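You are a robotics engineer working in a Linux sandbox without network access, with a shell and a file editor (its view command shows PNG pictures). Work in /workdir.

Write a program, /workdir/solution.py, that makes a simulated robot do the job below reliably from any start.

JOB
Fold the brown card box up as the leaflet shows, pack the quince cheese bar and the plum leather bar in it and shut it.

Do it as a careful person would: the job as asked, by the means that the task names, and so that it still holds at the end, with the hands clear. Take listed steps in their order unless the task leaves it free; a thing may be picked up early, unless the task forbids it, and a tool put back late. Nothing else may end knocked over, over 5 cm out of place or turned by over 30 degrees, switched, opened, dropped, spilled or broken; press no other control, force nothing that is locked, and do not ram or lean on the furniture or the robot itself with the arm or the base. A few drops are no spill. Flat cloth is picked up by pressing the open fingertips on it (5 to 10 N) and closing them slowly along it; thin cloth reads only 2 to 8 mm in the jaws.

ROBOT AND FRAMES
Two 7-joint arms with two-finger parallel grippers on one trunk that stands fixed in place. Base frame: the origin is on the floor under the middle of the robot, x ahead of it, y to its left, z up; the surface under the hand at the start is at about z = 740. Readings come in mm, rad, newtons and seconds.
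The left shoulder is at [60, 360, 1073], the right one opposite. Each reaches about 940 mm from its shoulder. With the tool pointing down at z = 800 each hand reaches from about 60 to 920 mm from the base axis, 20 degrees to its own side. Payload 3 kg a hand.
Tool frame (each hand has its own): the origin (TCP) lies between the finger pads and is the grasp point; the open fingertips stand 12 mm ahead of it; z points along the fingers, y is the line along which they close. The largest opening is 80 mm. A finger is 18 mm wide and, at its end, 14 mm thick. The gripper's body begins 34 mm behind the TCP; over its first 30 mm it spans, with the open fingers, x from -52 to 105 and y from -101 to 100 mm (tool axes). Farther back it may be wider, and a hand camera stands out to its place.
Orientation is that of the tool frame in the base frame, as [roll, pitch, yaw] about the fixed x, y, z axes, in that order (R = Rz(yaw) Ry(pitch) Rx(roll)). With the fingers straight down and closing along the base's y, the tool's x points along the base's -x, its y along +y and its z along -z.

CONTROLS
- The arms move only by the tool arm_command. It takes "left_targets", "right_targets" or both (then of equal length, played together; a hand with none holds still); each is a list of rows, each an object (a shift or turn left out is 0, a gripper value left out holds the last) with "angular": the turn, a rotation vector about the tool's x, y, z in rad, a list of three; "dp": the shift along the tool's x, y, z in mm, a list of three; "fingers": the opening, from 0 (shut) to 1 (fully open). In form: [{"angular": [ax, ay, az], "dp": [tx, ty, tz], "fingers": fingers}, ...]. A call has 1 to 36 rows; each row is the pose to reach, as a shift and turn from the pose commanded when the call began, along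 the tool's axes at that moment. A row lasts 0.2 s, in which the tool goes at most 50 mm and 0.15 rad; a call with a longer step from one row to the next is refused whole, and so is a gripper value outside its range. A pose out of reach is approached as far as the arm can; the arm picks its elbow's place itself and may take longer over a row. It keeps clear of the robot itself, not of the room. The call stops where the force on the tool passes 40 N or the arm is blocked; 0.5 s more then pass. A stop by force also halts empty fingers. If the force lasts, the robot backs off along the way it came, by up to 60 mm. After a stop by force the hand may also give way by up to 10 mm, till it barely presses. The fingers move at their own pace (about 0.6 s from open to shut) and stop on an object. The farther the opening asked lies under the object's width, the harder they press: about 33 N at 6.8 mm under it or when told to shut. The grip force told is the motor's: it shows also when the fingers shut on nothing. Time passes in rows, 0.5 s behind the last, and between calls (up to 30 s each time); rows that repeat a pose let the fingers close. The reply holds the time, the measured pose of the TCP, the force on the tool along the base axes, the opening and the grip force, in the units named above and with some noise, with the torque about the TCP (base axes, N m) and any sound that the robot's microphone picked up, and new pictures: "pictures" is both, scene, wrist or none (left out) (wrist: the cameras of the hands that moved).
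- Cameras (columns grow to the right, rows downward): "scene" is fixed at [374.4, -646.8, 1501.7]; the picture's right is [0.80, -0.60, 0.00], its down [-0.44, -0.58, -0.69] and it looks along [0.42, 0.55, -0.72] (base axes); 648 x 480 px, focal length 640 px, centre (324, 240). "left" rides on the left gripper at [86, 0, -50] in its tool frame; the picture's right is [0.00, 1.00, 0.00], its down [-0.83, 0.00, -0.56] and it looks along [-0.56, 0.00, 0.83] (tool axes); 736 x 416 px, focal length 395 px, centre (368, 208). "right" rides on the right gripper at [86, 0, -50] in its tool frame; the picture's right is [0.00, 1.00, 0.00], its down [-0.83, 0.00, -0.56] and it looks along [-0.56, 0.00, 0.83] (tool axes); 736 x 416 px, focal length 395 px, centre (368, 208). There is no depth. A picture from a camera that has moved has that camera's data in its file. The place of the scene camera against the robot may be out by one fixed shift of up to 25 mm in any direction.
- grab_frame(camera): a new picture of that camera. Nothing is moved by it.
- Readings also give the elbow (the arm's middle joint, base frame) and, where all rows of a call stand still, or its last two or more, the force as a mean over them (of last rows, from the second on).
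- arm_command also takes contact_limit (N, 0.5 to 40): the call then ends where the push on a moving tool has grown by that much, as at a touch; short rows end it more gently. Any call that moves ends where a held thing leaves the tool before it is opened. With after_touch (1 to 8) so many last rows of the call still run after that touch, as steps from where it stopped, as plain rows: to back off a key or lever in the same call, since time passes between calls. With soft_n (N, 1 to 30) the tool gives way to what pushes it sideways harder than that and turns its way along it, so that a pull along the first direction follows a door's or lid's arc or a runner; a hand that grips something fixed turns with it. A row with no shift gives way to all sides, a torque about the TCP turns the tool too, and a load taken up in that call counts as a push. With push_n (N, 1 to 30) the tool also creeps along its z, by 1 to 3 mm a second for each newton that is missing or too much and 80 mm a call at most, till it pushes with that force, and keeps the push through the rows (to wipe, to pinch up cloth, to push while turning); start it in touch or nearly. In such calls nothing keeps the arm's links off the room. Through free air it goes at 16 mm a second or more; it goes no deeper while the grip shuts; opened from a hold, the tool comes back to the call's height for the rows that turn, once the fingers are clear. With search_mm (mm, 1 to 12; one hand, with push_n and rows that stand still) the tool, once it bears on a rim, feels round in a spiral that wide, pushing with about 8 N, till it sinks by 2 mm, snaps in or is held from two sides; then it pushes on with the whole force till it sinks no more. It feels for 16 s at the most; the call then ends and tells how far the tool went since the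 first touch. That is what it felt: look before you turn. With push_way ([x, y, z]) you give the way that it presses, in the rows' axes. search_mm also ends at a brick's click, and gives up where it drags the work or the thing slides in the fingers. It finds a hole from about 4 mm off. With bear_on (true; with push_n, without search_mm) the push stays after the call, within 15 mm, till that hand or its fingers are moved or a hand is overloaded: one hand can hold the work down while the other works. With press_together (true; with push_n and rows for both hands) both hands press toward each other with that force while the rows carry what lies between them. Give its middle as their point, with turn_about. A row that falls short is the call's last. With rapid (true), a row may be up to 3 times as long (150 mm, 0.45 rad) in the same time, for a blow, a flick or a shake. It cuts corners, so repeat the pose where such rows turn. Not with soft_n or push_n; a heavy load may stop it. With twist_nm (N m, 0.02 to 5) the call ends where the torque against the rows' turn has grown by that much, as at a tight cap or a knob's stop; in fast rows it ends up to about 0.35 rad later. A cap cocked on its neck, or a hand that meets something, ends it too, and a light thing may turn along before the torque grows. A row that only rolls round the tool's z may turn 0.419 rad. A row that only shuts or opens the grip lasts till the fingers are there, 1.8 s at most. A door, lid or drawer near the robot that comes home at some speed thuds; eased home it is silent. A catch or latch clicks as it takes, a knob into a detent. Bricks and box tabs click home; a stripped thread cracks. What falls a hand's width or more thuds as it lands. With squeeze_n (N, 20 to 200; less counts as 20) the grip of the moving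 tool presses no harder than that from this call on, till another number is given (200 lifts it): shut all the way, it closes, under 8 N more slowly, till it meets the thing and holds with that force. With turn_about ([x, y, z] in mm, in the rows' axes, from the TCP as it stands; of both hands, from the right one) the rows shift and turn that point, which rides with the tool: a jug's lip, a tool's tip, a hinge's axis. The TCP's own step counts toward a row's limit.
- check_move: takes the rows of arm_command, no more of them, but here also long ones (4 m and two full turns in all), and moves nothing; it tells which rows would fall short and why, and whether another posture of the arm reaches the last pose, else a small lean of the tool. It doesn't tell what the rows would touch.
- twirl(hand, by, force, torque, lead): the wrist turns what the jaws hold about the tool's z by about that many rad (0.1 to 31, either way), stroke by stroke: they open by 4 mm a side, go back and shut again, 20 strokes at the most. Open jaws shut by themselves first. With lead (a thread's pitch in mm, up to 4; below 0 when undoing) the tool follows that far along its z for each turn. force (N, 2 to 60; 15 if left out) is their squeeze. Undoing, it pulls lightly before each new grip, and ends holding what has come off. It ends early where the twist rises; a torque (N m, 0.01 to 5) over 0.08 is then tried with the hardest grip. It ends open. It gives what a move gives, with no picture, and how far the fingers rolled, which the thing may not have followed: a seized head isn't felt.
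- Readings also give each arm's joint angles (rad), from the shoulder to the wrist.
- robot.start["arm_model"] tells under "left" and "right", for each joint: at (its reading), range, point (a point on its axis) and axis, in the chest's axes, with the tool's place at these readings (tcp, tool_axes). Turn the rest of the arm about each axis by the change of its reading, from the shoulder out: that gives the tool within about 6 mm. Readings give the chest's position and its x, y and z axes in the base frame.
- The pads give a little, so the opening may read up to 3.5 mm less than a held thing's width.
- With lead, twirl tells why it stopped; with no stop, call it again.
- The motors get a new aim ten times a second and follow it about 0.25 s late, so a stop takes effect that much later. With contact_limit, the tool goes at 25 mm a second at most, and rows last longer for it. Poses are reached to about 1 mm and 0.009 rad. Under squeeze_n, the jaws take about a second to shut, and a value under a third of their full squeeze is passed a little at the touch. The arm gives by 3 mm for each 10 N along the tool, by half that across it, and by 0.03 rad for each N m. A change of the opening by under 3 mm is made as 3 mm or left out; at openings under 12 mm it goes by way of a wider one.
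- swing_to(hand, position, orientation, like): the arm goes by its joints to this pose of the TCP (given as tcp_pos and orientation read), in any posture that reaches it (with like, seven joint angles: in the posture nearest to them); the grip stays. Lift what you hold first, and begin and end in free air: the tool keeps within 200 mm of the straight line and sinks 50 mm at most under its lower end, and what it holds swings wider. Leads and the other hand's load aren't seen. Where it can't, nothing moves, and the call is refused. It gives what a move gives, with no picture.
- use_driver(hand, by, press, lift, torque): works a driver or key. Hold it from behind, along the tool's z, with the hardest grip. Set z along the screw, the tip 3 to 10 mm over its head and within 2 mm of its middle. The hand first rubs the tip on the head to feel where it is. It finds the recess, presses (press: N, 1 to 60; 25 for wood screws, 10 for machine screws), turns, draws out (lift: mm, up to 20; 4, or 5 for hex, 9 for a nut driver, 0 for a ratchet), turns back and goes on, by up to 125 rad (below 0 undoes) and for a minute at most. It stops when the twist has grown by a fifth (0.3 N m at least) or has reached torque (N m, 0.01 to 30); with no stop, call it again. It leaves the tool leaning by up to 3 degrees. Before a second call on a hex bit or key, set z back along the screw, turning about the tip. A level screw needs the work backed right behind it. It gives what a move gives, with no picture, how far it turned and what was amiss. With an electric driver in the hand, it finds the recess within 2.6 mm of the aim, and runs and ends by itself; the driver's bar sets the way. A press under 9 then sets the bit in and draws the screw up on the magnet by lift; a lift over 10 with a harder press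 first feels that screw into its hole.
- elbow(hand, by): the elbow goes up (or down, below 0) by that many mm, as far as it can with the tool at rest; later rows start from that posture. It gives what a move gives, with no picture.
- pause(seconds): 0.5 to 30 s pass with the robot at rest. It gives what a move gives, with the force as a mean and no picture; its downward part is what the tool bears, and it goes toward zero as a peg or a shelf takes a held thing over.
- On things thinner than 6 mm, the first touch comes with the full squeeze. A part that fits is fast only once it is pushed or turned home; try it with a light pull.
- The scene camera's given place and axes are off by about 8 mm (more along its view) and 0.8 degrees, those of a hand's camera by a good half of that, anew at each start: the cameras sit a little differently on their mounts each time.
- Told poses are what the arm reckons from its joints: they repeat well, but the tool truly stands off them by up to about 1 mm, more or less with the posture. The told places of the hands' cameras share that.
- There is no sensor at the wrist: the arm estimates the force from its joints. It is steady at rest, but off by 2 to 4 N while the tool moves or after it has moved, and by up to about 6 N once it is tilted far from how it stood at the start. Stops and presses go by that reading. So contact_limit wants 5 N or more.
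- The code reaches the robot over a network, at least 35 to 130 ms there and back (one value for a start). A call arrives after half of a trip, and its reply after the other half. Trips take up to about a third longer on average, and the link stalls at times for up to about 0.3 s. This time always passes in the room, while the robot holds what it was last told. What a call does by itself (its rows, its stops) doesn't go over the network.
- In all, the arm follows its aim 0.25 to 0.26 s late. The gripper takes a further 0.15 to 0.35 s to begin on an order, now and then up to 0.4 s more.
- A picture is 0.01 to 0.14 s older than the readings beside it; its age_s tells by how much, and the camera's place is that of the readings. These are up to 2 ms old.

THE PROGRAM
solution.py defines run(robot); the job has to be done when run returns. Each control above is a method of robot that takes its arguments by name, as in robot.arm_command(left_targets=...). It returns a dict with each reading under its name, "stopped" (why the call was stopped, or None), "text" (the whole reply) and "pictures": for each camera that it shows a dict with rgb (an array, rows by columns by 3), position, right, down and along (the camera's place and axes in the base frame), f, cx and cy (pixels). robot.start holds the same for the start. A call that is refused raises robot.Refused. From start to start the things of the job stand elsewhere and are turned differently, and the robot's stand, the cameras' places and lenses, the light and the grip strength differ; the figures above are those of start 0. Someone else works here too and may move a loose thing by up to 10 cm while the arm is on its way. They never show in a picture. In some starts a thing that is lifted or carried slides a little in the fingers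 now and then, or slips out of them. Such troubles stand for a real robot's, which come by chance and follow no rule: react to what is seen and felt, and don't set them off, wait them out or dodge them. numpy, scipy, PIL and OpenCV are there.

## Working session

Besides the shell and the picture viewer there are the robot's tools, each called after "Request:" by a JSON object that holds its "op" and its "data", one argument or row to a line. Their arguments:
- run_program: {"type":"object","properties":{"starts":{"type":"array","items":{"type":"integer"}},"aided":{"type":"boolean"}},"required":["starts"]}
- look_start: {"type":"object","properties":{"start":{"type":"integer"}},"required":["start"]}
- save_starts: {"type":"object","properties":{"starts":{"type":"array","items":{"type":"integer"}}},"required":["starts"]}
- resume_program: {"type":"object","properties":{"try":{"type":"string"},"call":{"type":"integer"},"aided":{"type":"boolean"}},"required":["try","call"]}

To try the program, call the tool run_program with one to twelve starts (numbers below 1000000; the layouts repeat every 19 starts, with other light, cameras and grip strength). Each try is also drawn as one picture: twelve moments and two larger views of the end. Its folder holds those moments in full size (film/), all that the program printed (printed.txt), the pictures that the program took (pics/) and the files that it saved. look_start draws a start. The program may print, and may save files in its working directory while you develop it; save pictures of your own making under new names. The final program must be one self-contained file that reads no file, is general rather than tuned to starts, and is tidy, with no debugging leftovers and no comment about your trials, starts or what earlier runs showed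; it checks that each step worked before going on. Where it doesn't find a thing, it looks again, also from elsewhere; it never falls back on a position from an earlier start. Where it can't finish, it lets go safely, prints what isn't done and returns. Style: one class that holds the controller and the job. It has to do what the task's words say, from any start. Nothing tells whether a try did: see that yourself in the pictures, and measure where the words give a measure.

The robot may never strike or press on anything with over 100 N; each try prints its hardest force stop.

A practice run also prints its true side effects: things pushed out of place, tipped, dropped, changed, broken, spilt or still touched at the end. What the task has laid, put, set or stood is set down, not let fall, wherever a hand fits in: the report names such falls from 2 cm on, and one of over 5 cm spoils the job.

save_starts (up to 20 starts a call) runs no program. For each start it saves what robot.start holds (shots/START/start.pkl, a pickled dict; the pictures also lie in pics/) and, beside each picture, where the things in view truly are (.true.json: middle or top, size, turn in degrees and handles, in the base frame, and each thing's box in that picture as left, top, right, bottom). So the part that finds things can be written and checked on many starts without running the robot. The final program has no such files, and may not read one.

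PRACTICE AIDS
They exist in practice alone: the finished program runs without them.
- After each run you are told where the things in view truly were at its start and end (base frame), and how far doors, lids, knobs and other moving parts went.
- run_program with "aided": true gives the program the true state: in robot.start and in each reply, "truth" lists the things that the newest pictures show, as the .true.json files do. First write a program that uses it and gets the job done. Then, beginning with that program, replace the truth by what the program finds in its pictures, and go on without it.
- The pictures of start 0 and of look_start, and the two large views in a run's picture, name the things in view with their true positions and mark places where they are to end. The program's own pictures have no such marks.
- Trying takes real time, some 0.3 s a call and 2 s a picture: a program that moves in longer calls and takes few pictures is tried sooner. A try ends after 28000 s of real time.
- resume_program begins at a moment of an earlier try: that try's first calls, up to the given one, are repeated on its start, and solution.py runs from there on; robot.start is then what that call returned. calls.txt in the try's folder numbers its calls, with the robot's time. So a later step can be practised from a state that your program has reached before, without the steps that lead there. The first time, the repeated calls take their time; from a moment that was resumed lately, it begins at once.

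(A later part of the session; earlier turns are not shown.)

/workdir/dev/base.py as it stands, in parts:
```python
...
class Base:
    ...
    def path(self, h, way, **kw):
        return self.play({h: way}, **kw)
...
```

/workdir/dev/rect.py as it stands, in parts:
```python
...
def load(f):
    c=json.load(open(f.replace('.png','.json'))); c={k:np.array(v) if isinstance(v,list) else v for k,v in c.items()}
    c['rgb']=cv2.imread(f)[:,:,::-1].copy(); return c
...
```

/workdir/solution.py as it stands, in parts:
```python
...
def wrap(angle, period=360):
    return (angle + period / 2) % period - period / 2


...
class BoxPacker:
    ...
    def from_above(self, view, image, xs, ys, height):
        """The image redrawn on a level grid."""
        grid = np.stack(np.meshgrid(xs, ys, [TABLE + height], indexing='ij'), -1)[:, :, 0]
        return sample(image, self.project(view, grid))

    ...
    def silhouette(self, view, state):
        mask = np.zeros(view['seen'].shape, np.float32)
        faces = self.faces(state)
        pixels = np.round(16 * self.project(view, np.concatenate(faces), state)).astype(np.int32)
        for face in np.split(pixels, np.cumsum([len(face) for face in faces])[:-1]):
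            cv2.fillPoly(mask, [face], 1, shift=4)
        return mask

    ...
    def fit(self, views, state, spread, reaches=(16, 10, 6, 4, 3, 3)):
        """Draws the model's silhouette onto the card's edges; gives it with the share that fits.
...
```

View /workdir/runs/038_start9/film.png

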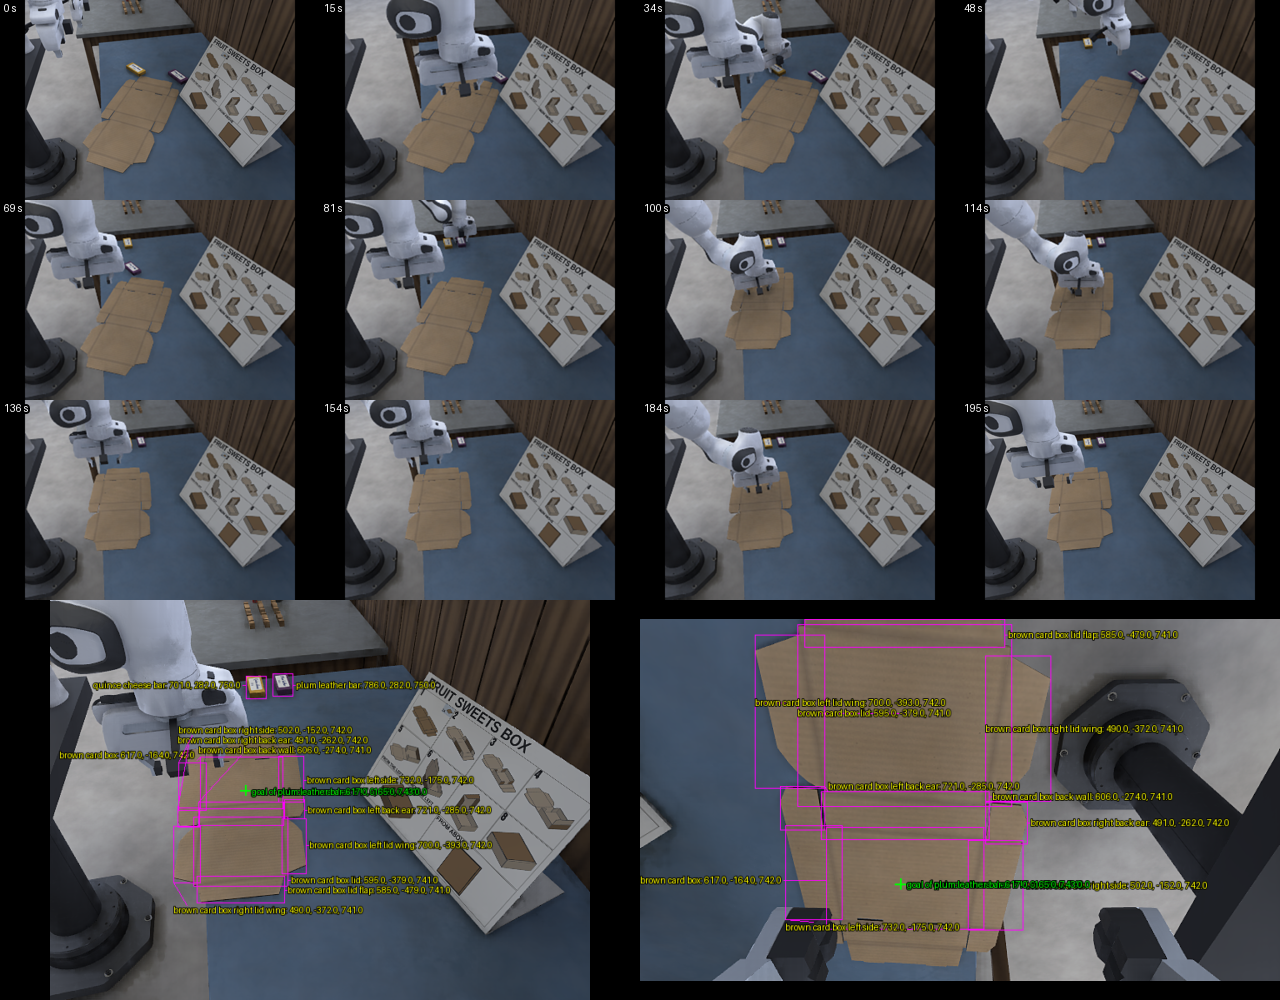

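```bash
cd /workdir; grep -n "EDGE\b\|EDGE *=" dev/*.py | head; grep -n "def raise_front" -A28 dev/job.py; grep -n "def " dev/lid.py dev/job.py dev/base.py dev/close.py; grep "c14[3-9] \|c5[0-9] " runs/038_start14/trace.txt | cut -c1-150; grep "c5[0-9] \|c4[89] " runs/038_start9/trace.txt | cut -c1-150
```

```text
167:    def raise_front(self):
168-        h = self.hand_at(1)
169-        self.to(h, self.outer(V(190, 42)), 110)
170-        self.path(h, [self.on_front(b, r) for b, r in zip(np.linspace(27, 90, 8), np.linspace(96, 90, 8))]); self.wait(3); self.show('90')
171-        self.path(h, [self.outer(V(165, 75))]); self.show('rest', [h])
172-    def roll(self):
173-        h = self.hand_at(1)
174-        def touch(g, l):
175-            c2 = V(86.5, 49.6) + 6.6 * V(-sind(min(g * .8, 90)), cosd(min(g * .8, 90)))
176-            return c2 + l * V(-sind(g), cosd(g)) + 1.5 * V(cosd(g), sind(g))
177-        def pose(g, l):
178-            K = touch(g, l)
179-            if g <= 70: return self.outer(K)
180-            lean = np.interp(g, [100, 150], [20, 0])
181-            return self.jaws(K, min(50, max(0, 88 - K[0]) / cosd(lean)), lean)
182-        self.path(h, [self.on_front(b) for b in np.linspace(45, 90, 6)]); self.show('90')
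183-        for gs in ([(10, 36), (20, 36), (30, 36), (45, 36), (60, 37), (70, 38), (80, 34), (90, 34)], [(100, 35), (110, 37), (120, 39), (130, 42), (140, 44), (148, 44)], [(157, 40), (165, 38)]):
184-            ok = self.path(h, [pose(*a) for a in gs], step=8); self.show('g %d o %.0f' % (gs[-1][0], self.r[h + '_opening']), [h])
185-            if not ok: self.snap(h); return
186-        def rock(lean, o, z=14):
187-            p, R, _ = self.jaws(V(88, z) - o * V(cosd(lean), -sind(lean)), o, lean)
188-            return p, R, 0
189-        for a in ((0, 18), (4, 16), (8, 14), (12, 12), (6, 11), (0, 10), (0, 10, 10)):
190-            self.path(h, [rock(*a)]); self.show('rock %d o %.1f f %.0f' % (a[0], self.r[h + '_opening'], self.r[h + '_finger_force']), [h])
191-        p, R, _ = rock(0, 10)
192-        self.path(h, [(p, R, 0.5)]); self.path(h, [(p + Z * 120, R)]); self.show('free')
193-        self.snap(h)
dev/lid.py:2:    def own(self, h): return Y * np.sign((self.B.T @ V(0, 1 if h == 'left' else -1, 0))[1])
dev/lid.py:3:    def where2(self, cam=None):
dev/lid.py:9:    def tipped(self, a, at, zdir, xdir, o):
dev/lid.py:12:    def tip_up(self, h, cx, cy):
dev/lid.py:22:    def crease(self, h, name, at, last, t=6):
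dev/lid.py:25:        def pose(th, o, r=18): return self.on(name, {name: th}, hinge + out * r + Z * 1.5, -out, xd, o)
dev/lid.py:32:        def fork(phi, o, press):
dev/lid.py:39:    def turn(self, h, s, xd, px, py, deg):
dev/lid.py:42:        def pose(o, r=16): return self.on(('wing', s), {('wing', s): 90}, (s * (87 + r), -215, 1.5), V(-s, 0, 0), xd, o)
dev/lid.py:56:    def tip_back(self, h, a0, cx, cy):
dev/job.py:2:def wrap(a): return (a + 180) % 360 - 180
dev/job.py:3:def blank():
dev/job.py:13:    def where(self, snap=False):
dev/job.py:17:    def place(self, name, ang):
dev/job.py:24:    def on(self, name, ang, at, zdir, xdir, o=None):
dev/job.py:27:    def split(self, h, R):
dev/job.py:32:    def over(self, h, pose, clear=130):
dev/job.py:40:    def to(self, h, pose, clear=130): return self.path(h, self.over(h, pose, clear), astep=0.145)
dev/job.py:41:    def rest(self, h):
dev/job.py:45:    def drag(self, cx, cy):
dev/job.py:59:    def find_edge(self):
dev/job.py:73:    def wait(self, t):
dev/job.py:75:    def near(self):
dev/job.py:78:    def side(self):
dev/job.py:80:        def pose(th, o, r=22):
dev/job.py:86:    def flatten(self):
dev/job.py:89:        def fork(phi, o, press):
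dev/job.py:96:    def carry(self, cx, cy, deg):
dev/job.py:99:        def pose(th, o, r=20, u=0):
dev/job.py:114:    def hand_at(self, e):
dev/job.py:117:    def hold(self, h, x, y, lean=0, press=6, o=80):
dev/job.py:122:    def ears(self, e, which=(1, -1)):
dev/job.py:128:            def pose(th, o, side=83, up=0):
dev/job.py:135:    def grip_side(self, h, s, y, lean, th=90):
dev/job.py:138:        def pose(a, o, up=0):
dev/job.py:145:    def lift_wall(self, e, top=58):
dev/job.py:147:        def pose(b, o, out=0):
dev/job.py:155:    def pin(self):
dev/job.py:161:    def jaws(self, A, o, lean):
dev/job.py:165:    def outer(self, K, o=50, lean=20): return self.jaws(K + 14 * V(cosd(lean), -sind(lean)), o, lean)
dev/job.py:166:    def on_front(self, b, r=90): return self.outer(V(86.5 + 1.5 * sind(b) + r * cosd(b), 1.5 + r * sind(b) - 1.5 * cosd(b)))
dev/job.py:167:    def raise_front(self):
dev/job.py:172:    def roll(self):
dev/job.py:174:        def touch(g, l):
dev/job.py:177:        def pose(g, l):
dev/job.py:186:        def rock(lean, o, z=14):
dev/base.py:10:def unit(v):
dev/base.py:12:def rotm(axis, deg):
dev/base.py:14:def frame(z, x):
dev/base.py:16:def V(*a): return np.array(a, float)
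dev/base.py:17:def sind(a): return math.sin(rad(a))
dev/base.py:18:def cosd(a): return math.cos(rad(a))
dev/base.py:23:    def __init__(self, robot):
dev/base.py:29:    def note(self, r):
dev/base.py:32:    def meas(self, h):
dev/base.py:34:    def force(self, h): return np.array(self.r[h + '_ft_force'])
dev/base.py:35:    def row(self, h, p, R, f=None):
dev/base.py:40:    def play(self, ways, step=45, astep=0.13, **kw):
dev/base.py:80:    def go(self, h, p=None, R=None, f=None, **kw):
dev/base.py:82:    def path(self, h, way, **kw):
dev/base.py:84:    def snap(self, cam='scene'):
dev/base.py:86:    def angles(self):
dev/base.py:88:    def show(self, tag='', hands=HANDS):
dev/base.py:93:    def boxframe(self):
dev/base.py:96:    def P(self, x, y, z): return self.c + self.B @ V(x, y, z)
dev/base.py:97:    def tip(self, x, y, z, zdir, xdir, f=None):
dev/close.py:2:    def shift(self, h, cx, cy):
dev/close.py:10:    def bar_pose(self, x, y, yaw, z, tilt, o):
dev/close.py:13:    def bar(self, h, name, tilt, x, y, yaw, z):
dev/close.py:21:    def linkage(self, b, l, f): return {'back': b, 'lid': l, 'flap': f}
dev/close.py:22:    def raise_lid(self, h, b0, f0):
dev/close.py:24:        def pose(b, l, f, o, out=0): return self.on('flap', self.linkage(b, l, f), (-30, -297.6 - 16 - out, 1.5), Y, -X, o)
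dev/close.py:30:    def rear(self, e, lam=25, o=60, x=30):
dev/close.py:36:    def horn(self, ky, kz, lam=25):
dev/close.py:38:    def tuck(self, e, f, r=18, back=0, lam=40):
    c50 t98 r[623, -187, 762] o80.0 F[2, -2, 1]  box[622.0, -155.0, 742.0, -178.0]
    c51 t99 r[623, -187, 755] o80.0 F[-5, -4, 19]  box[622.0, -155.0, 741.0, -178.0]
    c52 t100 r[610, -189, 755] o79.4 F[8, 0, 16]  box[613.0, -156.0, 741.0, -178.0]
    c53 t101 r[606, -190, 777] o80.0 F[1, -3, -1]  box[611.0, -156.0, 742.0, -178.0]
    c54 t103 r[578, -264, 971] o80.0 F[1, -1, 1]  box[611.0, -156.0, 742.0, -178.0]
    c56 t108 r[486, -161, 752] o50.1 F[0, -1, 0]  box[611.0, -156.0, 742.0, -178.0]
    c57 t109 r[487, -161, 753] o2.9 F[2, 0, 2] s-=19 box[613.0, -157.0, 741.0, -179.0]
    c58 t113 r[527, -160, 778] o2.9 F[0, -2, 11] s-=102 box[611.0, -156.0, 741.0, -178.0]
    c59 t116 r[491, -162, 817] o59.7 F[1, -1, 0] s-=50 box[612.0, -157.0, 742.0, -179.0]
    c144 t320 r[429, -206, 818] o35.8 F[3, 1, 1] s-=80 e--=84 e-+=84 s+=81 e+-=84 e++=84 box[574.0, -59.0, 742.0, -1.0]
    c145 t323 r[429, -208, 819] o41.7 F[3, 0, 0] s-=80 e--=84 e-+=84 s+=81 e+-=84 e++=84 box[574.0, -59.0, 742.0, -1.0]
    c146 t324 r[430, -209, 820] o41.7 F[1, -1, 0] s-=80 e--=84 e-+=84 s+=81 e+-=84 e++=84 box[574.0, -59.0, 742.0, -1.0]
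    c147 t325 r[430, -211, 821] o47.7 F[2, 0, 0] s-=80 e--=84 e-+=84 s+=81 e+-=84 e++=84 box[574.0, -59.0, 742.0, -1.0]
    c148 t326 r[430, -211, 821] o47.7 F[3, -1, 1] s-=80 e--=84 e-+=84 s+=81 e+-=84 e++=84 box[574.0, -59.0, 742.0, -1.0]
    c149 t328 r[430, -212, 822] o53.7 F[2, -2, 0] s-=80 e--=84 e-+=84 s+=81 e+-=84 e++=84 box[574.0, -59.0, 742.0, -1.0]
    c48 t96 r[661, -299, 762] o79.6 F[0, 1, 0]  box[675.0, -275.0, 742.0, 154.0]
    c49 t97 r[662, -300, 756] o79.6 F[-8, 0, 18]  box[676.0, -275.0, 741.0, 154.0]
    c50 t100 r[605, -176, 756] o79.4 F[3, -7, 17]  box[634.0, -165.0, 741.0, 169.0]
    c51 t101 r[601, -174, 777] o79.6 F[0, 2, -2]  box[632.0, -164.0, 742.0, 169.0]
    c52 t103 r[579, -264, 971] o79.6 F[0, 2, -2]  box[632.0, -164.0, 742.0, 169.0]
    c54 t105 r[581, -258, 970] o79.6 F[-1, -1, 0]  box[632.0, -164.0, 742.0, 169.0]
    c56 t107 r[625, -191, 761] o79.6 F[-1, 0, 0]  box[632.0, -164.0, 742.0, 169.0]
    c57 t108 r[624, -192, 756] o79.6 F[-1, 1, 2]  box[632.0, -164.0, 741.0, 169.0]
    c58 t110 r[624, -192, 816] o79.6 F[0, 1, -2]  box[632.0, -164.0, 742.0, 169.0]
    c59 t112 r[580, -258, 970] o79.6 F[0, 0, -2]  box[632.0, -164.0, 742.0, 169.0]
```

View /workdir/runs/038_start14/film.png

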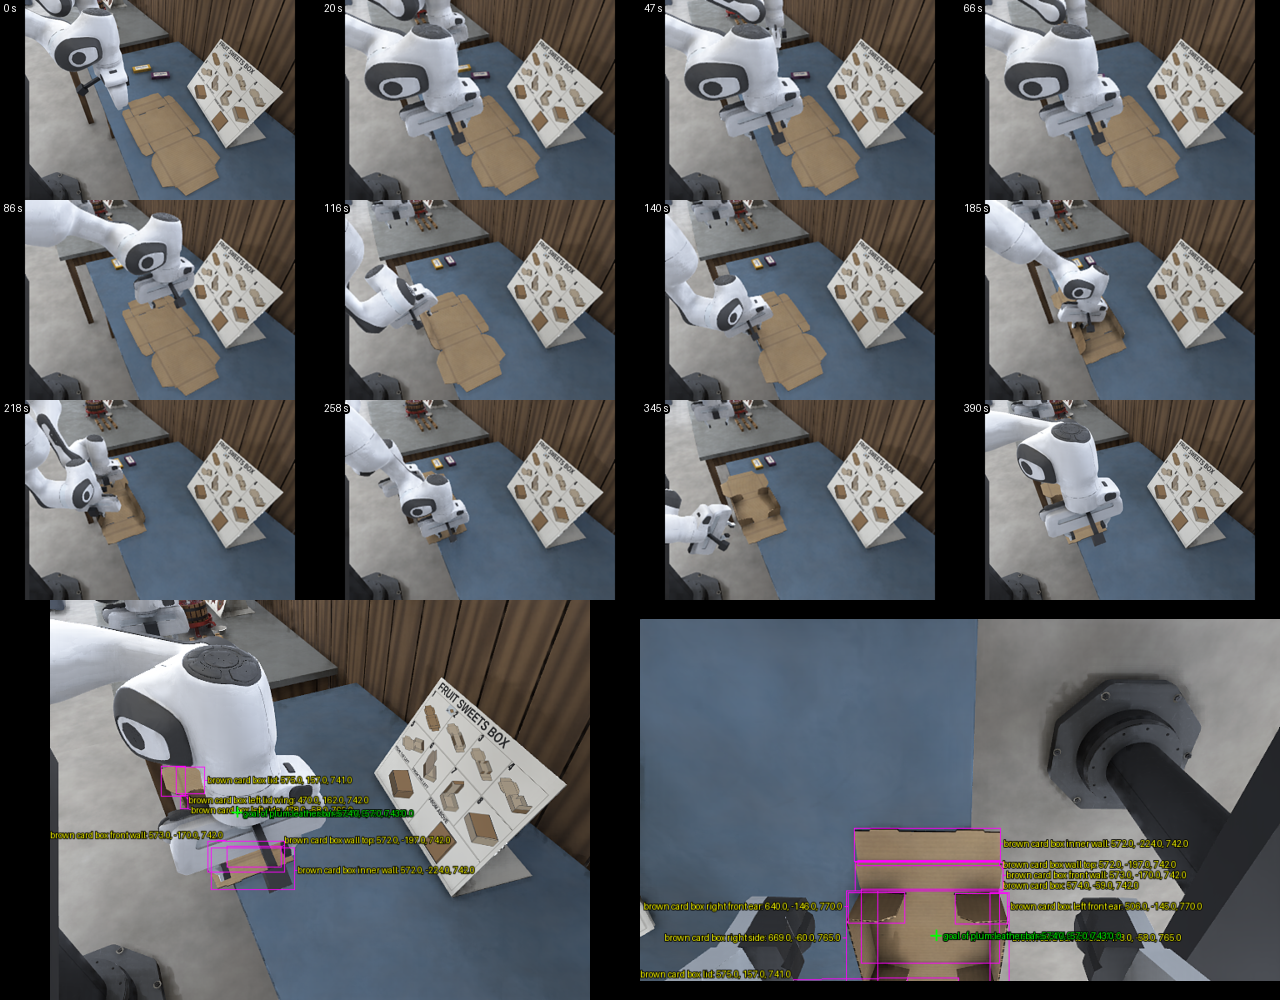

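```bash
cd /workdir; sed -n 45,72p dev/job.py; sed -n 145,160p dev/job.py; sed -n 1,70p dev/lid.py; grep -l "lift_wall" runs/03*/solution.py; grep -n "lift_wall" runs/03[01]*/solution.py
```

```text
    def drag(self, cx, cy):
        h = 'right'
        for k in range(4):
            self.where(); self.show('drag', [h])
            d = V(cx, cy, 740) - self.c
            if abs(d[0]) < 6 and abs(d[1]) < 25 and abs(self.yaw) < 5: return True
            at = V(0, -30, 0)
            p0 = self.P(*at); p1 = V(cx, cy, 740) + at
            p1 = p0 + (p1 - p0) / 0.85 + unit(p1 - p0) * 2
            R0 = self.B @ DOWN; R1 = rotm(Z, -self.yaw / 0.8) @ R0
            self.to(h, (p0 + Z * 20, R0, 1), 30)
            self.path(h, [(p0 + Z * 6.5, R0)] * 2, step=7)
            self.path(h, [(p1 + Z * 6.5, R1)], step=15, astep=0.06)
            self.path(h, [(p1 + Z * 30, R1)])
    def find_edge(self):
        self.to('right', (V(610, -300, 980), frame(-Z, -Y), 1))
        r = self.snap('right')
        if 'Fake' in str(self.robot): return
        c = r['pictures']['right']
        xs = np.arange(440, 640, 0.5); ys = np.arange(-330, 60, 6.0)
        G = np.stack(np.meshgrid(xs, ys, [740.], indexing='ij'), -1)[:, :, 0]
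        d = G - c['position']; z = d @ c['along']
        u = c['cx'] + c['f'] * (d @ c['right']) / z - .5; v = c['cy'] + c['f'] * (d @ c['down']) / z - .5
        im = cv2.remap(np.asarray(c['rgb'], np.float32), u.astype(np.float32), v.astype(np.float32), cv2.INTER_LINEAR)
        blue = (im[..., 2] - im[..., 0]) / (im[..., 2] + im[..., 0] + 5)
        b = cv2.GaussianBlur(blue, (1, 7), 0)
        g = np.clip(b[4:] - b[:-4], -.2, .2).mean(1)
        self.edge = xs[2 + g.argmax()]; print('edge', self.edge, g.max())
    def lift_wall(self, e, top=58):
        h = self.hand_at(e); s = self.near(); name = 'front' if e > 0 else 'back'
        def pose(b, o, out=0):
            return self.on(name, {name: b}, (s * (78.5 + out), e * (86.5 + 35), 1.5), V(-s, 0, 0), V(0, e, 0), o)
        up = lambda t, dx, dz: self.tip(s * (91.5 + dx), e * 125, dz, V(-s * sind(t), 0, -cosd(t)), V(0, e, 0), 0.4)
        self.path(h, self.over(h, up(0, 0, 110), 110) + [up(35, 50, 75), up(70, 45, 25), pose(0, 30, 40), pose(0, 30)], astep=0.145); self.show('at', [h]); print(self.r[h + '_joint angles'])
        self.path(h, [pose(0, 0)])
        self.path(h, [pose(b, 0) for b in np.linspace(0, top, 9)[1:]]); self.show('up', [h]); print(self.r[h + '_opening'])
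        self.path(h, [pose(b, 0) for b in np.linspace(top, 30, 5)[1:]] + [pose(30, 20)])
        self.path(h, [pose(30, 20, 45), up(70, 50, 45), up(35, 50, 95), up(0, 30, 130)], astep=0.145); self.show('rest', [h])
    def pin(self):
        g = self.hand_at(-1)
        at = lambda z, o: self.tip(0, -87, z, V(0, sind(17), -cosd(17)), -Y, o / 80)
        self.to(g, at(65, 80), 100)
        self.path(g, [at(52, 80), at(44, 80)], step=4); self.show('pin', [g])
        self.path(g, [at(42, 74), at(40, 68), at(38, 63), at(36, 60), at(35, 60), at(35, 60)], step=4); self.show('pin', [g]); self.snap(g)
    # ---- lid parts, lid flat on the table
    def own(self, h): return Y * np.sign((self.B.T @ V(0, 1 if h == 'left' else -1, 0))[1])
    def where2(self, cam=None):
        if cam: self.snap(cam)
        if 'Fake' in str(self.robot): self.yaw = math.degrees(math.atan2(self.B[1, 0], self.B[0, 0])); self.T['back wall']['now'] = 50; return
        t = self.T['back wall']; a = unit(t['axis']); x = -a
        self.B = np.column_stack([unit(x * [1, 1, 0]), np.cross(Z, unit(x * [1, 1, 0])), Z]); self.yaw = math.degrees(math.atan2(self.B[1, 0], self.B[0, 0]))
        self.c = V(*t['pivot'][:2], 740) + 86.5 * self.B[:, 1]
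    def tipped(self, a, at, zdir, xdir, o):
        Q = rotm(X, a); o0 = V(0, -86.5, 1.5)
        return self.tip(*(o0 + Q @ (V(*at) - o0)), Q @ zdir, Q @ xdir, o / 80)
    def tip_up(self, h, cx, cy):
        xd = self.B.T @ -X
        pose = lambda a, o, up=0: self.tipped(a, (0, 83.2, 24 + up), -Z, xd, o)
        self.path(h, self.over(h, pose(0, 40, 50), 100) + [pose(0, 40)], astep=0.145)
        self.path(h, [pose(0, 0)]); self.show('grip o %.1f' % self.r[h + '_opening'], [h])
        self.path(h, [pose(a, 0) for a in np.linspace(0, 92, 13)[1:]], astep=0.145); self.wait(6); self.snap(h); self.show('tipped', [h])
        way = [pose(a, 0) for a in np.linspace(92, 52, 6)[1:]]
        self.c = V(cx, cy, 740); self.B = rotm(Z, round(self.yaw / 180) * 180)
        self.path(h, way + [pose(52, 0)], astep=0.145)
        self.path(h, [pose(50, 40), pose(50, 40), pose(50, 40), pose(50, 40, 60)]); self.snap(h); self.show('rest', [h])
    def crease(self, h, name, at, last, t=6):
        _, o0, d = PANELS[name]; out = V(*d, 0); hinge = V(*o0, 0) + at * np.cross(Z, out) * np.sign(np.cross(Z, out).sum())
        xd = self.B.T @ (Y if h == 'left' else -Y)
        def pose(th, o, r=18): return self.on(name, {name: th}, hinge + out * r + Z * 1.5, -out, xd, o)
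        self.path(h, self.over(h, pose(90, 50, 90), 110) + [pose(55, 50, 90), pose(20, 50, 70), pose(20, 50)], astep=0.145)
        self.path(h, [pose(20, 0)]); print(self.r[h + '_joint angles'])
        self.path(h, [pose(t, 0) for t in np.linspace(20, 105, 11)[1:]], astep=0.145); self.show('bent', [h])
        self.path(h, [pose(80, 0), pose(62, 0), pose(60, 40), pose(60, 40), pose(70, 60, 70)], astep=0.145)
        self.where2(); self.show('bent', [h])
        if not last: return
        def fork(phi, o, press):
            M = V(-54, 3 - press) + V(cosd(phi), sind(phi)) * (14 + o / 2)
            return self.tip(*(hinge + out * M[0] + Z * M[1]), out * sind(phi) - Z * cosd(phi), xd, o / 80)
        self.path(h, [fork(10, 80, -55), fork(10, 80, -3)])
        steps = list(zip(np.r_[np.linspace(12, 27, 7), [27] * 7], np.linspace(76, last, 14), [8] * 14))
        self.path(h, [fork(10, 80, 2), fork(10, 80, 8), fork(10, 80, 8)] + [fork(*a) for a in steps]); self.wait(t); self.snap(h); self.show('flat', [h])
        self.path(h, [fork(*a) for a in steps[-3:2:-2]] + [fork(17, 68, -5), fork(10, 68, -60)]); self.snap(h); self.show('rest', [h])
    def turn(self, h, s, xd, px, py, deg):
        """carry by a wing; (px, py): where the lid's middle goes"""
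        self.where2()
        def pose(o, r=16): return self.on(('wing', s), {('wing', s): 90}, (s * (87 + r), -215, 1.5), V(-s, 0, 0), xd, o)
        self.path(h, self.over(h, pose(40, 70), 110) + [pose(40)], astep=0.145)
        self.path(h, [pose(0)])
        p0, R0, _ = pose(0)
        m0 = self.P(0, -216, 0); B1 = rotm(Z, self.yaw + deg); m1 = V(px, py, 740)
        way = []
        n = max(4, int(abs(deg) / 8) + 1)
        for t in np.linspace(0, 1, n + 1)[1:]:
            Q = rotm(Z, deg * t)
            way.append((m0 + (m1 - m0) * t + Q @ (p0 - m0) + Z * (1 if t < 1 else 0), Q @ R0))
        self.B = B1; self.c = m1 + 216 * B1[:, 1]
        self.path(h, way, astep=0.145)
        self.path(h, [pose(40)])
        self.path(h, [pose(40, 85)]); self.where2(h); self.show('turned', [h])
    def tip_back(self, h, a0, cx, cy):
        self.where2(); xd = self.B.T @ -X
        pose = lambda a, o, up=0: self.tipped(a, (0, 83.2, 24 + up), -Z, xd, o)
        self.path(h, self.over(h, pose(a0, 70, 60), 200) + [pose(a0, 70)], astep=0.145)
        self.path(h, [pose(a0, 0)]); self.show('grip o %.1f' % self.r[h + '_opening'], [h])
        way = [pose(a, 0) for a in np.linspace(a0, 0, 8)[1:]]
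        self.c = V(cx, cy, 740); self.B = rotm(Z, round(self.yaw / 180) * 180)
        self.path(h, way + [pose(0, 0)], astep=0.145)
        self.path(h, [pose(0, 40), pose(0, 40), pose(0, 40), pose(0, 40, 100)]); self.snap(h); self.show('rest', [h])
runs/030_start14/solution.py
runs/031_start14/solution.py
runs/032_start14/solution.py
runs/033_start14/solution.py
runs/034_start14/solution.py
runs/035_start14/solution.py
runs/036_start14/solution.py
runs/030_start14/solution.py:243:    def lift_wall(self, e, top=58):
runs/031_start14/solution.py:243:    def lift_wall(self, e, top=58):
```

```bash
cd /workdir; grep -h "^edge" runs/0[23]*/printed.txt | sort | uniq -c; cat dev/vt.py | head -50; cat dev/rect.py
```

```text
import sys,json,pickle,time; sys.path.insert(0,'/workdir/dev')
from rect import load
exec(open('/workdir/src/a_head.py').read()+'''
class V:
    def measured(self, hand):
        return vec(*self.reply[hand + '_tcp_pos']), Rotation.from_euler('xyz', self.reply[hand + '_orientation']).as_matrix()
'''+open('/workdir/src/c_see.py').read())
def overlay(j,view,state):
    im=np.clip(view['rgb']*(0.5+0.5*view['seen'][...,None]),0,255).astype(np.uint8).copy()
    n,p,nr=j.contour(view,state)
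    if len(n):
        px=j.project(view,carried(state,n,p),state); off=j.edge_offsets(view,px,nr,3)
        for q,o in zip(px,off): cv2.circle(im,(int(round(q[0])),int(round(q[1]))),1,(0,255,0) if abs(o)<1.5 else (255,0,0),-1)
    return im
if __name__=='__main__':
    ims=[]
    for i in range(19):
        s=pickle.load(open(f'shots/{i}/start.pkl','rb')); j=V(); j.reply=s; j.state={'x':700,'y':-200,'yaw':0}; j.card_warmth={'left':.12,'right':.12}
        v=j.prepared('right',s['pictures']['right']); t0=time.time()
        st=j.search(v,j.state); t1=time.time()
        sp={'x':30,'y':30,'yaw':10}; sp.update({('right',k):4 if k<3 else .5 for k in range(6)})
        st2,share=j.fit([v],st,sp); t2=time.time()
        b=[t for t in json.load(open(f'shots/{i}/pics/000_right.true.json'))['things'] if t['name']=='brown card box'][0]
        m=j.silhouette(v,st2)*v['seen']>0; w=np.median(v['warmth'][m])
        fl=j.from_above(v,v['warmth'],np.arange(430,500,5.),np.arange(-400,-100,5.),0); tb=v['warmth'][150:290,620:700]
        print(i,'d %.1f %.1f %.1f'%(st2['x']-b['centre'][0],st2['y']-b['centre'][1],wrap(st2['yaw']-b['yaw']-180)),'share %.2f'%share,'w %.3f floor %.3f tab %.3f'%(w,np.median(fl[fl!=0]) if (fl!=0).any() else 9,np.median(tb)),np.round([st2['right',k] for k in range(6)],1),'%.2f %.2f'%(t1-t0,t2-t1))
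        ims.append(overlay(j,v,st2))
    cv2.imwrite('pics/a.png',np.vstack([np.hstack([ims[a],ims[b]]) for a,b in ((1,3),(6,9),(10,15))])[...,::-1])
import json,pickle,numpy as np,cv2
def load(f):
    c=json.load(open(f.replace('.png','.json'))); c={k:np.array(v) if isinstance(v,list) else v for k,v in c.items()}
    c['rgb']=cv2.imread(f)[:,:,::-1].copy(); return c
def proj(c,P):
    d=P-c['position']; z=d@c['along']
    return np.stack([c['cx']+c['f']*(d@c['right'])/z, c['cy']+c['f']*(d@c['down'])/z],-1)
def rect(c,x0,x1,y0,y1,z,s):
    xs=np.arange(x1,x0,-s); ys=np.arange(y1,y0,-s)
    X,Y=np.meshgrid(xs,ys,indexing='ij'); uv=proj(c,np.stack([X,Y,X*0+z],-1)).astype(np.float32)-0.5
    return cv2.remap(c['rgb'],uv[...,0],uv[...,1],cv2.INTER_CUBIC)
if __name__=='__main__':
    T=[]
    for i in range(19):
        im=rect(load(f'shots/{i}/pics/000_scene.png'),400,1300,-800,600,740,3)
        for x in range(400,1300,100): cv2.line(im,(0,int((1300-x)/3)),(8,int((1300-x)/3)),(255,255,0))
        for y in range(-800,600,100): cv2.line(im,(int((600-y)/3),0),(int((600-y)/3),8 if y else 300),(255,255,0))
        cv2.line(im,(0,int((1300-550)/3)),(500,int((1300-550)/3)),(255,0,0))
        cv2.putText(im,str(i),(12,30),0,0.8,(0,255,0),2)
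        T.append(im)
    T.append(T[0]*0)
    cv2.imwrite('pics/a.png',np.vstack([np.hstack(T[k:k+4]) for k in range(0,20,4)])[:,:,::-1])
    c=load('runs/003_start8/pics/002_right.png')
    im=rect(c,699-160,699+160,-194-360,-194+210,743,1/3)
    for x in range(-150,160,10): cv2.line(im,(0,(160-x)*3),(12 if x%50 else 30,(160-x)*3),(255,255,0))
    for y in range(-350,210,10): cv2.line(im,((210-y)*3,0),((210-y)*3,12 if y%50 else 30),(255,255,0))
    cv2.imwrite('pics/b.png',im[:,:,::-1])
```

```bash
cd /workdir; cat > dev/edges.py <<'E'
import sys; sys.path.insert(0,'dev'); from vt import *
for i in range(19):
    s=pickle.load(open(f'shots/{i}/start.pkl','rb')); j=V(); j.reply=s
    b=[t for t in json.load(open(f'shots/{i}/pics/000_scene.true.json'))['things'] if t['name']=='brown card box'][0]
    j.state={'x':b['centre'][0],'y':b['centre'][1],'yaw':wrap(b['yaw']-180)}
    shot=s['pictures']['scene']; rgb=cv2.GaussianBlur(np.asarray(shot['rgb'],np.float32),(0,0),.7)
    v=dict(shot,hand='scene',rgb=rgb,warmth=(rgb[...,0]-rgb[...,2])/(rgb.sum(2)+25),seen=np.ones(rgb.shape[:2],np.float32))
    j.card_warmth={'scene':np.median(v['warmth'][j.silhouette(v,j.state)>0])}
    j.state,share=j.fit([v],j.state,{('scene',k):20 if k<3 else 1 for k in range(6)},(24,20,16,10,6,4,3))
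    xs=np.arange(700,400.,-1); out=[]
    for ys in (np.arange(-500,-250.,4),np.arange(-250,0.,4),np.arange(0,200.,4)):
        clear=1-cv2.dilate(j.silhouette(v,j.state),np.ones((5,5))); blue=(v['warmth']<j.card_warmth['scene']-.165).astype(np.float32)
        clear,blue=(j.from_above(v,im,xs,ys,0) for im in (clear,blue))
        votes=(clear[:-8]*clear[8:]*blue[:-8]*(1-blue[8:])).sum(1); out.append(xs[4+np.convolve(votes,np.ones(7),'same').argmax()])
    print(i,'share %.2f'%share,out)
E
python3 dev/edges.py; grep -h "edge" runs/0[23]*/printed.txt | sort | uniq -c | head; grep -n "self.edge *=" runs/03[16]*/solution.py
```

```text
0 share 1.00 [np.float64(513.0), np.float64(514.0), np.float64(516.0)]
1 share 1.00 [np.float64(519.0), np.float64(521.0), np.float64(522.0)]
2 share 0.99 [np.float64(518.0), np.float64(518.0), np.float64(518.0)]
3 share 1.00 [np.float64(506.0), np.float64(504.0), np.float64(503.0)]
4 share 0.88 [np.float64(514.0), np.float64(514.0), np.float64(515.0)]
5 share 1.00 [np.float64(517.0), np.float64(518.0), np.float64(619.0)]
6 share 0.89 [np.float64(515.0), np.float64(516.0), np.float64(517.0)]
7 share 0.91 [np.float64(518.0), np.float64(520.0), np.float64(522.0)]
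8 share 0.98 [np.float64(511.0), np.float64(509.0), np.float64(508.0)]
9 share 0.99 [np.float64(520.0), np.float64(520.0), np.float64(522.0)]
10 share 0.90 [np.float64(520.0), np.float64(519.0), np.float64(519.0)]
11 share 0.99 [np.float64(508.0), np.float64(508.0), np.float64(509.0)]
12 share 0.94 [np.float64(515.0), np.float64(515.0), np.float64(690.0)]
13 share 0.92 [np.float64(567.0), np.float64(570.0), np.float64(571.0)]
14 share 1.00 [np.float64(518.0), np.float64(517.0), np.float64(517.0)]
15 share 1.00 [np.float64(519.0), np.float64(575.0), np.float64(576.0)]
16 share 1.00 [np.float64(518.0), np.float64(517.0), np.float64(516.0)]
17 share 0.96 [np.float64(565.0), np.float64(564.0), np.float64(564.0)]
18 share 1.00 [np.float64(520.0), np.float64(521.0), np.float64(522.0)]
      1 survey t27 edge 521 end 450 err -0.1 -0.8 -0.2
      1 survey t28 edge 522 end 351 err -0.0 1.3 -0.4
      1 survey t30 edge 522 end 398 err -1.5 -1.2 -0.7
runs/031_start14/solution.py:170:        self.edge = xs[2 + g.argmax()]; print('edge', self.edge, g.max())
runs/036_start14/solution.py:172:        self.edge = xs[2 + g.argmax()]; print('edge', self.edge, g.max())
```

```bash
cd /workdir; for r in 028 029 030 031; do echo "== $r"; sed -n '/^def run/,$p' runs/${r}_start14/solution.py | head -20; done; grep -n -B1 -A3 "^at\| at " runs/030_start14/printed.txt | cut -c1-220 | head -20; python3 - <<'E'
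import pickle
L=pickle.load(open('/workdir/runs/038_start14/log.pkl','rb'))
for l in L[-8:]: print(l['n'],l['reply']['right_joint angles'],l['reply']['right_elbow'],l['reply']['right_tcp_pos'])
import numpy as np
S=pickle.load(open('/workdir/shots/0/start.pkl','rb')); print(S['arm_model']['right']['range'])
E
```

```text
== 028
def run(robot):
    j = Job(robot)
    j.snap('left'); j.snap('right'); j.where(True)
    j.roll()
    j.path('left', [(j.cmd['left'][0] + Z * 100,)]); j.snap('left'); j.show('off')
== 029
def run(robot):
    j = Job(robot)
    j.snap('left'); j.snap('right'); j.where(True)
    j.roll()
    j.path('left', [(j.cmd['left'][0] + Z * 100,)]); j.snap('left'); j.show('off')
== 030
def run(robot):
    j = Job(robot)
    j.snap('left'); j.snap('right'); j.where(True)
    j.roll()
    j.path('left', [(j.cmd['left'][0] + Z * 100,)]); j.snap('left'); j.show('off')
== 031
def run(robot):
    j = Job(robot)
    j.snap('left'); j.snap('right'); j.where(True)
    j.roll()
    j.path('left', [(j.cmd['left'][0] + Z * 100,)]); j.snap('left'); j.show('off')
121 [0.616, -0.133, -0.733, 2.381, -0.119, 0.862, -1.6] [106.9, -394.1, 1394.1] [540.2, -419.8, 1000.0]
123 [0.789, 0.115, -0.468, 2.22, 0.068, 0.819, -1.286] [164.0, -309.1, 1378.0] [570.8, -187.5, 969.5]
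126 [0.6, 0.588, -0.295, 2.234, 0.461, 0.375, -1.646] [272.0, -244.0, 1292.0] [571.8, -229.2, 755.2]
140 [0.518, -0.119, -0.639, 2.379, -0.094, 0.862, -1.632] [109.1, -389.3, 1395.1] [540.3, -420.6, 999.7]
143 [0.682, 0.096, -0.407, 2.238, 0.051, 0.819, -1.312] [162.0, -319.2, 1380.0] [572.9, -213.1, 970.5]
151 [1.669, 1.124, -1.642, 2.154, 1.155, 1.379, -2.023] [114.1, -70.9, 1215.0] [571.0, -214.0, 970.3]
167 [1.662, 1.098, -1.632, 2.145, 1.136, 1.367, -2.018] [117.1, -74.9, 1221.1] [572.8, -213.7, 970.6]
171 [1.67, 0.958, -1.585, 2.157, 1.035, 1.257, -1.965] [116.9, -94.9, 1256.0] [573.0, -213.8, 969.8]
[[-2.86234, 2.86234], [-1.72788, 1.72788], [-2.86234, 2.86234], [0.10472, 3.03687], [-2.86234, 2.86234], [-0.57596, 3.12414], [-3.64774, 2.07694]]
```

```bash
cd /workdir; for r in runs/02[0-7]*; do echo "== $r"; sed -n '/^def run/,$p' $r/solution.py | grep -n "lift_wall\|carry\|edge" | head -5; grep -A1 "^ *at \|^at" $r/printed.txt | cut -c1-200 | head -4; done
```

```text
== runs/020_start14
6:    j.lift_wall(1)
== runs/021_start14
5:    j.lift_wall(1)
at t=164 box 597 -50 742 0 0 | LBE=71.3 LFE=71.5 LS=67.9 RBE=71.0 RFE=71.3 RS=69.0 | r[ 78.6 122.1   0.8] F[-3.3  0.7 -0.4]
[0.513, 0.852, 0.126, 2.473, -2.536, 1.772, 1.592]
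== runs/022_start14
== runs/023_start14
== runs/024_start14
4:    j.edge = 523.5
6:    j.where(); j.carry(j.edge + 95, -170, -180 - j.yaw)
9:    j.where(); j.carry(j.edge - 25 + 92.7, -50, -wrap(j.yaw - 180))
15:    j.lift_wall(1)
at t=170 box 595 -50 742 0 0 | LBE=71.6 LFE=71.2 LS=79.9 RBE=71.1 RFE=71.3 RS=79.3 | r[ 77.8 121.4   1.6] F[-2.9  0.5  0.8]
[0.74, 0.848, -0.033, 2.456, -2.417, 1.681, 1.696]
== runs/025_start14
4:    j.edge = 523.5
9:    j.lift_wall(1)
at t=180 box 523 -57 742 -22 0 | LBE=83.5 LFE=83.3 LLW=1.0 LS=80.6 LF=1.3 RBE=83.0 RFE=-0.6 RLW=0.7 RS=80.1 | r[127.6 122.9  12.7] F[-0.6  0.9  0.7]
[0.82, 0.745, 0.353, 2.482, -1.669, 1.646, 1.595]
== runs/026_start14
== runs/027_start14
3:    j.edge = 523.5
7:    j.where(); j.carry(j.edge - 25 + 92.7, -50, -wrap(j.yaw - 180))
11:    j.lift_wall(1)
at t=205 box 593 -51 742 0 0 | LBE=83.5 LFE=83.3 LS=81.1 LF=1.3 RBE=82.9 RFE=83.5 RLW=0.7 RS=80.9 | r[ 78.6 121.    0.6] F[-1.7  1.   0.2]
[0.66, 0.85, 0.028, 2.466, -2.454, 1.723, 1.672]
```

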